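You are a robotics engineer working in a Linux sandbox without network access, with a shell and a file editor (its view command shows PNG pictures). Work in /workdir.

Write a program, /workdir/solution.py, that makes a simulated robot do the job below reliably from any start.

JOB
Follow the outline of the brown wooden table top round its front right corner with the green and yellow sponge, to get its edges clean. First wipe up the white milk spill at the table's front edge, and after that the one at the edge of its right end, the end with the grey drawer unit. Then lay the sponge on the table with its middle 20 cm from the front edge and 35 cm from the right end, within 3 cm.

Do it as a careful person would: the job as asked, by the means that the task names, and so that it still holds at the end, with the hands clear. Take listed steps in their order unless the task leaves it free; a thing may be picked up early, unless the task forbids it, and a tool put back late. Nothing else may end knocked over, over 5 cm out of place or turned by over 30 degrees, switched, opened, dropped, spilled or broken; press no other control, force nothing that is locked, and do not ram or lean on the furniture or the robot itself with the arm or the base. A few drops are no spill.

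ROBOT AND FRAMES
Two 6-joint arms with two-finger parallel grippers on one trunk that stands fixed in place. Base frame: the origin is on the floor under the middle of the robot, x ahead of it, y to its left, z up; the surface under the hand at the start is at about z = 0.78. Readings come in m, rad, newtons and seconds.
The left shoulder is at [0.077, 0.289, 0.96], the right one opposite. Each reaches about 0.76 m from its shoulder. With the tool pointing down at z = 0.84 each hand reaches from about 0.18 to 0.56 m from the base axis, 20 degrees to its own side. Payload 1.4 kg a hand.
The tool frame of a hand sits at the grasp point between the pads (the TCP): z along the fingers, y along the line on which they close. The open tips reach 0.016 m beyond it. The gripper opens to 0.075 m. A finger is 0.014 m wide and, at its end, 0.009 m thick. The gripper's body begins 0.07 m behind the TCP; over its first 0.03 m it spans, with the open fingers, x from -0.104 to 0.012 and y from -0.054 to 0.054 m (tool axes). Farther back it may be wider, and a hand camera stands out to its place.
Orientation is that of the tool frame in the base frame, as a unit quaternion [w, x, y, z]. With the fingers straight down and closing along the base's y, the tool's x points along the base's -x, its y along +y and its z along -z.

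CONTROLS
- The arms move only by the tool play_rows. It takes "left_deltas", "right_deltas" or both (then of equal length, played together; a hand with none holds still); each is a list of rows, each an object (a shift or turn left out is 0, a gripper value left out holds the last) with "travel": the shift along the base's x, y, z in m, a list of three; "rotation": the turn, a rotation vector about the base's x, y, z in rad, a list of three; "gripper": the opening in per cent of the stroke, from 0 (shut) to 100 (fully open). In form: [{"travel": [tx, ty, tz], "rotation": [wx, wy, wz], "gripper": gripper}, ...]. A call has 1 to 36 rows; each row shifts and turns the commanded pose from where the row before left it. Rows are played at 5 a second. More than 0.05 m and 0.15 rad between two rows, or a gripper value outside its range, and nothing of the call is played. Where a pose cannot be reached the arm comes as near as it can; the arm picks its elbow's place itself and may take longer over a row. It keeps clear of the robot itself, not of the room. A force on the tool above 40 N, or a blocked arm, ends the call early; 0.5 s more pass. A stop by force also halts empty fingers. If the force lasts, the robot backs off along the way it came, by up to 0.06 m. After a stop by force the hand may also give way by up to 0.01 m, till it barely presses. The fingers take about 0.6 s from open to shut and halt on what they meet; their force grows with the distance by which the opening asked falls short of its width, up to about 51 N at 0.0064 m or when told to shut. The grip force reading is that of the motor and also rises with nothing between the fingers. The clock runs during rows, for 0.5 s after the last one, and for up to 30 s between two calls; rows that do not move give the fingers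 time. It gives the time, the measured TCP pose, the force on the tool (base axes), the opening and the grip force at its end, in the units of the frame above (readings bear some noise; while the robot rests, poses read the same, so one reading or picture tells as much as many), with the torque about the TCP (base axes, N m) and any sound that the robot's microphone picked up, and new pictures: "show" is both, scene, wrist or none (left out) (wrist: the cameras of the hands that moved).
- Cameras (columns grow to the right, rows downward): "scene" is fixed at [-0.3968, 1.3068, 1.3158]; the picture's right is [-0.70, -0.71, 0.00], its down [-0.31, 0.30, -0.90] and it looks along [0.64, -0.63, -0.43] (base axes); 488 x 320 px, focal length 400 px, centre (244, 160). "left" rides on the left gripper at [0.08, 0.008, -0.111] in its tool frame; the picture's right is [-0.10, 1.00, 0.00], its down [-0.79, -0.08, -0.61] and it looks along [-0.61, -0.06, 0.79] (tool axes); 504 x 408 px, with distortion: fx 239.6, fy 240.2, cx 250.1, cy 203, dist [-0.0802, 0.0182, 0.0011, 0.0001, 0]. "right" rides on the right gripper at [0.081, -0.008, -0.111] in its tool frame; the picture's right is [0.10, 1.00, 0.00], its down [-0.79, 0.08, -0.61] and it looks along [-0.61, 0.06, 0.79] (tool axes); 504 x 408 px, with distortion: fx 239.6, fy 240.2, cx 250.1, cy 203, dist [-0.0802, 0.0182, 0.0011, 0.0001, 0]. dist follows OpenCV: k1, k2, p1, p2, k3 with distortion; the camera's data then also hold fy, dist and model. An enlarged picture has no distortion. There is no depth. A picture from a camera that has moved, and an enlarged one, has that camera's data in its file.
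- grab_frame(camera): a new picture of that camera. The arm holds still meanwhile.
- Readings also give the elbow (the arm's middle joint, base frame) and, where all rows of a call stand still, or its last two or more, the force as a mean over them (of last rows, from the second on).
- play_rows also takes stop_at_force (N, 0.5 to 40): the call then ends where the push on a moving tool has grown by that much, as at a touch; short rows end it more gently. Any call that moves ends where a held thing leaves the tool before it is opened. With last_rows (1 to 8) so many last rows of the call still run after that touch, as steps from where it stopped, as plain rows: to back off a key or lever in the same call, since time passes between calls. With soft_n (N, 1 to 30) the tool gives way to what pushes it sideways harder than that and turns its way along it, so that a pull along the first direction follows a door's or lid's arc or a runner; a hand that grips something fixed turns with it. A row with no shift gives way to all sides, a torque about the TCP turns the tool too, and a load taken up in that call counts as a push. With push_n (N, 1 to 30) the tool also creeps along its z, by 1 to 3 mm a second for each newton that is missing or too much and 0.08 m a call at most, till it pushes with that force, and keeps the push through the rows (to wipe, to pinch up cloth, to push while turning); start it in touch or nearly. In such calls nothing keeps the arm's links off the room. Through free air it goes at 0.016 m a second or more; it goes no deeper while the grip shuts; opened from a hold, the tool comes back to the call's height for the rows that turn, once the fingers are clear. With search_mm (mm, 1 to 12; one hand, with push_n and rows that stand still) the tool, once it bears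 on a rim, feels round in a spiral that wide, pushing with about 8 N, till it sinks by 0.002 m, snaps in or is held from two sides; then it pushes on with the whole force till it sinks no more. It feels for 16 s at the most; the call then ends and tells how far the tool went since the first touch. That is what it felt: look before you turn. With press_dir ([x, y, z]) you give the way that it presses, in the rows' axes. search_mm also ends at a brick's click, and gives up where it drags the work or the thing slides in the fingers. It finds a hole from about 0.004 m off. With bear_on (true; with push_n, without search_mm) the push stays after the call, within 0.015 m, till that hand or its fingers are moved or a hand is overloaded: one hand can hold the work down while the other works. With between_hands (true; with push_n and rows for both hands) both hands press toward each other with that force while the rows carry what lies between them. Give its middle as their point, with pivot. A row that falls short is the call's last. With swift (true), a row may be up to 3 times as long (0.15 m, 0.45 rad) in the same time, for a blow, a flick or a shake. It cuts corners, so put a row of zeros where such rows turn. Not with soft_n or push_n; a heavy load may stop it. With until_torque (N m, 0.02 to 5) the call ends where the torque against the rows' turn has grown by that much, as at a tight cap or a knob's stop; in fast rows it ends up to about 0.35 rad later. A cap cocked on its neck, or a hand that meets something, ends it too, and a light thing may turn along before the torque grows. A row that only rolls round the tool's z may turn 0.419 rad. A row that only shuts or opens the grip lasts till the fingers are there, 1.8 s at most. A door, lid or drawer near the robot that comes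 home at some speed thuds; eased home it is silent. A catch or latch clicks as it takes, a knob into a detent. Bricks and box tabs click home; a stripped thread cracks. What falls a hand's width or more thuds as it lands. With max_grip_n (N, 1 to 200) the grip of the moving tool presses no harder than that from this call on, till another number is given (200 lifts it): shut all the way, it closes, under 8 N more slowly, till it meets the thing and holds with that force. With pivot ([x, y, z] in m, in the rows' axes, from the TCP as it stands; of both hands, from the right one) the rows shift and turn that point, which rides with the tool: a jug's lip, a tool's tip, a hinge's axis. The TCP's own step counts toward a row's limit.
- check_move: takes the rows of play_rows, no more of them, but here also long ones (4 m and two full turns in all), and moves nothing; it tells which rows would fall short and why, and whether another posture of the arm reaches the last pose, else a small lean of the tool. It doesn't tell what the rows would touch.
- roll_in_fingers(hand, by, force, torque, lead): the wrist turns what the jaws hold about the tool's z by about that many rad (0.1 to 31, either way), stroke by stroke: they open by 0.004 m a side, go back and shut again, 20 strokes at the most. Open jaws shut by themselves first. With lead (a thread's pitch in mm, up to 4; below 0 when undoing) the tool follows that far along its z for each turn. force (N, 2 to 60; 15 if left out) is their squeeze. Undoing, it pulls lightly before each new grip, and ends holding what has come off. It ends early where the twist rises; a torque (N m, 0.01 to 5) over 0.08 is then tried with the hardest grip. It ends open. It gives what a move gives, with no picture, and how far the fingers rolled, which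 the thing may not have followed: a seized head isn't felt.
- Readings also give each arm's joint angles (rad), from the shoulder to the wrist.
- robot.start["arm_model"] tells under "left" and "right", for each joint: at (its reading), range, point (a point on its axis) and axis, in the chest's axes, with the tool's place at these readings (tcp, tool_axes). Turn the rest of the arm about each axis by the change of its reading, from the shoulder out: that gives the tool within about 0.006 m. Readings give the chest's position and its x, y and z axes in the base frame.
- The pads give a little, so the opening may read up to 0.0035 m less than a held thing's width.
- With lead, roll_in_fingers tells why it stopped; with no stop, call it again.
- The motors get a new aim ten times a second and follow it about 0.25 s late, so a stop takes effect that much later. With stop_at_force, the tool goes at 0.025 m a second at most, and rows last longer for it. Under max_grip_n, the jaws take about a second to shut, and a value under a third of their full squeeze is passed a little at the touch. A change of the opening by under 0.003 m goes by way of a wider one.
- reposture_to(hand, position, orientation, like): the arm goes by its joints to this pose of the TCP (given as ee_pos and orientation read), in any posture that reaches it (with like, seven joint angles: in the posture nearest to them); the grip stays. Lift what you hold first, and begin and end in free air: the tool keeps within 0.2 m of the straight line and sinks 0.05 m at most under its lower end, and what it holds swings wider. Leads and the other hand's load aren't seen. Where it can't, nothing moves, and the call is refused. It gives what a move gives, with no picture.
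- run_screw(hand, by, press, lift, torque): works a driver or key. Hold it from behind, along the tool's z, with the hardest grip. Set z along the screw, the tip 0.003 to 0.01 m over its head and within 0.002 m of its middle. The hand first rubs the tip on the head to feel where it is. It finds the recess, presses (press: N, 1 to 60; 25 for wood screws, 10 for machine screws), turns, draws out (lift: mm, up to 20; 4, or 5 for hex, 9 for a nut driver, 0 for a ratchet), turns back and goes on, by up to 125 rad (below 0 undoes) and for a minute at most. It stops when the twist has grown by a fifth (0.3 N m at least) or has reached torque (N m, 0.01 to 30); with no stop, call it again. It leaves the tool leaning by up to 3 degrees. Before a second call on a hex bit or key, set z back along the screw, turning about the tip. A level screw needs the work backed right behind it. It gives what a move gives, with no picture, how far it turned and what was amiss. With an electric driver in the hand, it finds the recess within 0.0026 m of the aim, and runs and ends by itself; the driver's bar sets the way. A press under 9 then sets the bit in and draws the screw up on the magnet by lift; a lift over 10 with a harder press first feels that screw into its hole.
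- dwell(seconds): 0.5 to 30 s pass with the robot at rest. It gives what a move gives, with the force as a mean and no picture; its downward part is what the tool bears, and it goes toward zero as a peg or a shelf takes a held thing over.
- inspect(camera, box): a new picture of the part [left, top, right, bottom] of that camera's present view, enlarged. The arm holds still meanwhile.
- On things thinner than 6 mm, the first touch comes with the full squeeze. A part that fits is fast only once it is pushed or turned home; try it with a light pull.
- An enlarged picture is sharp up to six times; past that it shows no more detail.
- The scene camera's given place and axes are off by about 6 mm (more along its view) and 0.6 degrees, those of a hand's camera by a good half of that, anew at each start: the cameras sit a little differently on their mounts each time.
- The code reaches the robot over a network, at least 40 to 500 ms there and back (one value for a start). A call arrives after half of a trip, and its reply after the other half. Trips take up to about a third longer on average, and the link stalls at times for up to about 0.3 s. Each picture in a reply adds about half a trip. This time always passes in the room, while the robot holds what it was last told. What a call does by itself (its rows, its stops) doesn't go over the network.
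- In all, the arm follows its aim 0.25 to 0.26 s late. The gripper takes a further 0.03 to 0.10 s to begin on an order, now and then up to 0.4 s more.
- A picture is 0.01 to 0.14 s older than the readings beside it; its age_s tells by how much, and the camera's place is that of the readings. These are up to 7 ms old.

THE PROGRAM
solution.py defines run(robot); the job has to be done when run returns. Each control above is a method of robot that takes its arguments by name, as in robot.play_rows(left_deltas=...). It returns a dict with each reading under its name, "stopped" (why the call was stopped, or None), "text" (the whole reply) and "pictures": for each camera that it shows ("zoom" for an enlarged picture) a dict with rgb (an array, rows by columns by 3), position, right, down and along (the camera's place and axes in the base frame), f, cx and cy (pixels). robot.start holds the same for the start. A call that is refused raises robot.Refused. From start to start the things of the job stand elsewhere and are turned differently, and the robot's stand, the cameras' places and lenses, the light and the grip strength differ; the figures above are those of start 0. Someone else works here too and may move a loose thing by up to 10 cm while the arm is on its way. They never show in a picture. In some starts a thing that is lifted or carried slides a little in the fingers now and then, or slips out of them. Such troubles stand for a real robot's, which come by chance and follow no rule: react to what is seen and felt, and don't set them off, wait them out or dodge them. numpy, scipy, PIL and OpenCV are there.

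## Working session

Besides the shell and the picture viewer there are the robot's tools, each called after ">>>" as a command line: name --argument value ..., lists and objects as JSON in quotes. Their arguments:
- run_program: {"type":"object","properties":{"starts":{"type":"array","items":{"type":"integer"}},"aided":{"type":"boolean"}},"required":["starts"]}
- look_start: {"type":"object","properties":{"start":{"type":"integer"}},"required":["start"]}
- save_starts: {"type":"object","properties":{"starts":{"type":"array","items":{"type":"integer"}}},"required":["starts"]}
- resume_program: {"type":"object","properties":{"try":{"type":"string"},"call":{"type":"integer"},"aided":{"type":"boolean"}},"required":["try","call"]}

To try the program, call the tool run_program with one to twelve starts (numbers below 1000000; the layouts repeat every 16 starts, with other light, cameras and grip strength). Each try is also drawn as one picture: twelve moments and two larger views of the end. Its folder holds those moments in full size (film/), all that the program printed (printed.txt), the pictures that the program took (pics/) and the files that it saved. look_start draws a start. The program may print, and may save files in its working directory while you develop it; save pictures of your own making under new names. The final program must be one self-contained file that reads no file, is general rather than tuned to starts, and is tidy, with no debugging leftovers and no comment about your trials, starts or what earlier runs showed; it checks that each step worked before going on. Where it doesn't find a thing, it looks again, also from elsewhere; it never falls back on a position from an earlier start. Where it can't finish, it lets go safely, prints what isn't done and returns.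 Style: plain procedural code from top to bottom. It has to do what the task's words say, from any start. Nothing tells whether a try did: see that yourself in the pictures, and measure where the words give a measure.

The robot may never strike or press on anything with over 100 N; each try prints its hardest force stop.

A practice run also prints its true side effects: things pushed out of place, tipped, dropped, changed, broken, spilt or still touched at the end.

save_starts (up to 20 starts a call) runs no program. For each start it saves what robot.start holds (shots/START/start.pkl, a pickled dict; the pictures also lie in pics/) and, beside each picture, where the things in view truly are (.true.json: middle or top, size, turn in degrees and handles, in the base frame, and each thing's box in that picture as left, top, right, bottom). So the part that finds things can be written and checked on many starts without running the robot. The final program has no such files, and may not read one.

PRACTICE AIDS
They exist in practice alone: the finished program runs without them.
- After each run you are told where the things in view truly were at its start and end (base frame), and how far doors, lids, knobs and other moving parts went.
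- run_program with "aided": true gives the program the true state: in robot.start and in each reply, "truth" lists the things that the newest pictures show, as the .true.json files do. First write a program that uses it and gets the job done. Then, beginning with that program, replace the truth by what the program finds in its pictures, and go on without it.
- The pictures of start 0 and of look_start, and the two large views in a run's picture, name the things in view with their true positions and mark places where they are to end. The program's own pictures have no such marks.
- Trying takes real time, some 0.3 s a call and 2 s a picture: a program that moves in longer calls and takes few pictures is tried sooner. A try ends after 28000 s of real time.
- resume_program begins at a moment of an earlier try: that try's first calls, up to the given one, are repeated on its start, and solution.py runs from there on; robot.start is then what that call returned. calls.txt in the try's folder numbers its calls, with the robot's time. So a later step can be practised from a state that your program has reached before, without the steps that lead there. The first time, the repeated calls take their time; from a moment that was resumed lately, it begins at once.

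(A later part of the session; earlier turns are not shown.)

View /workdir/dev/a.png

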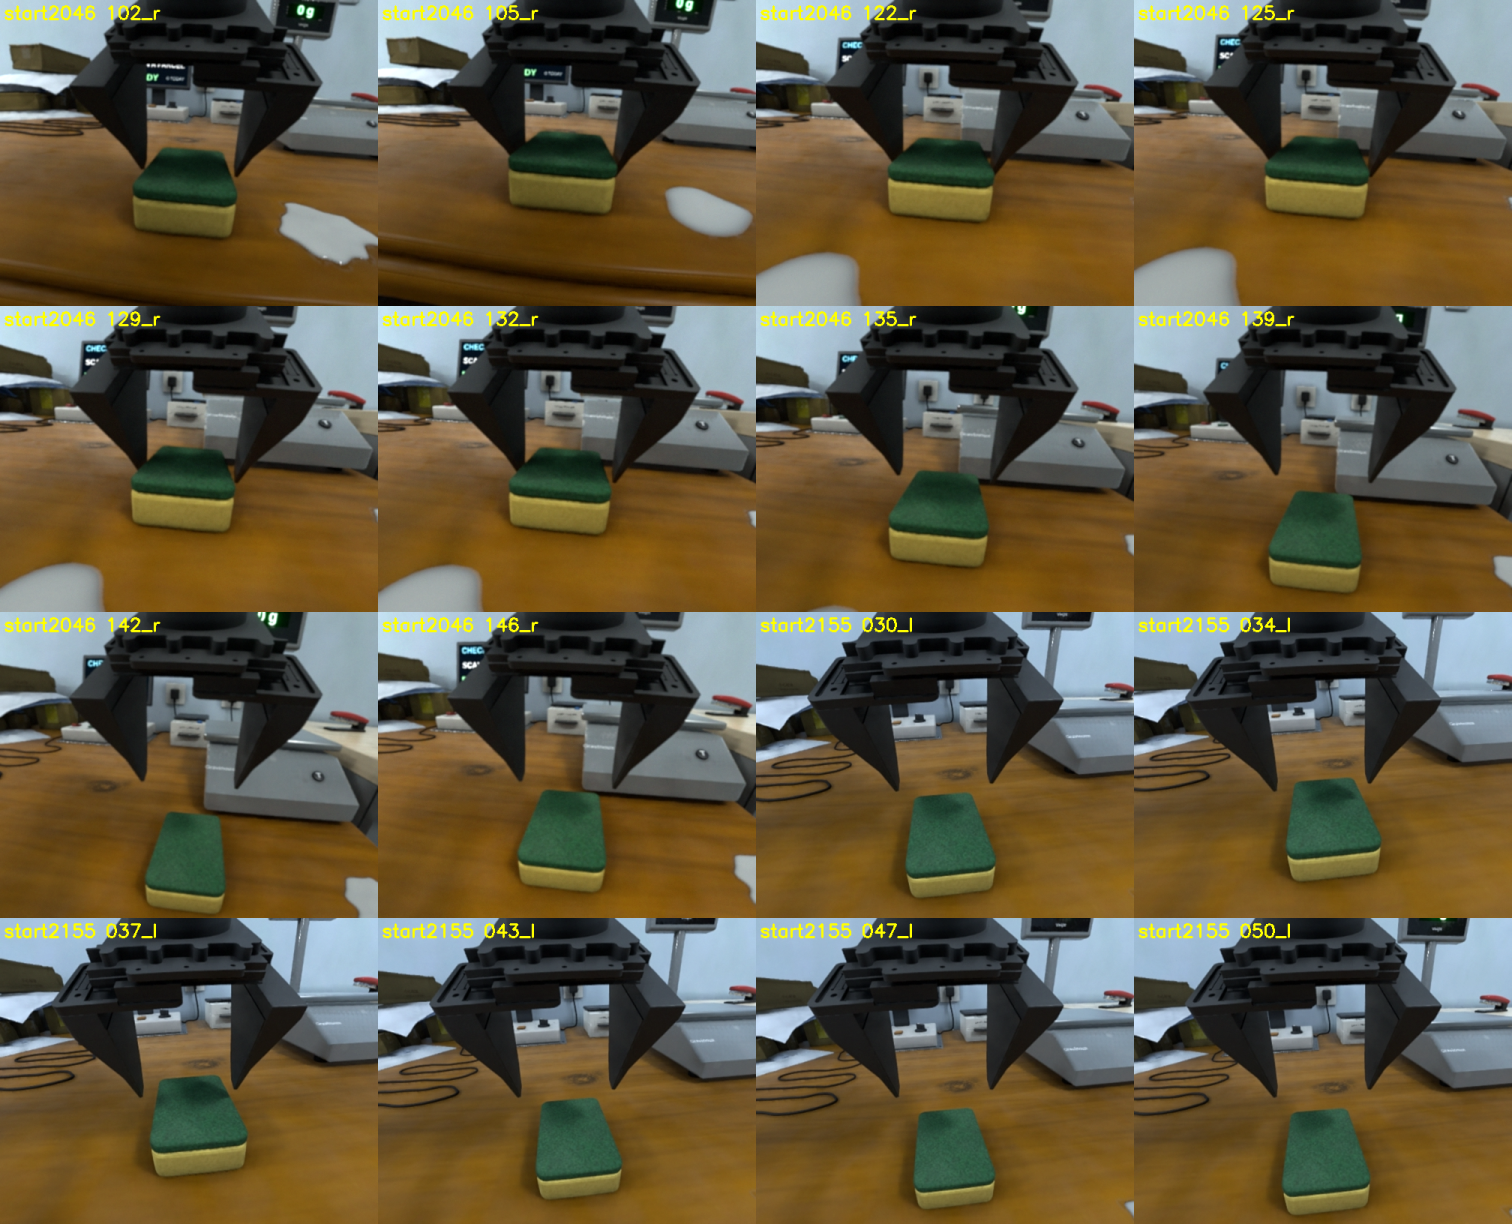

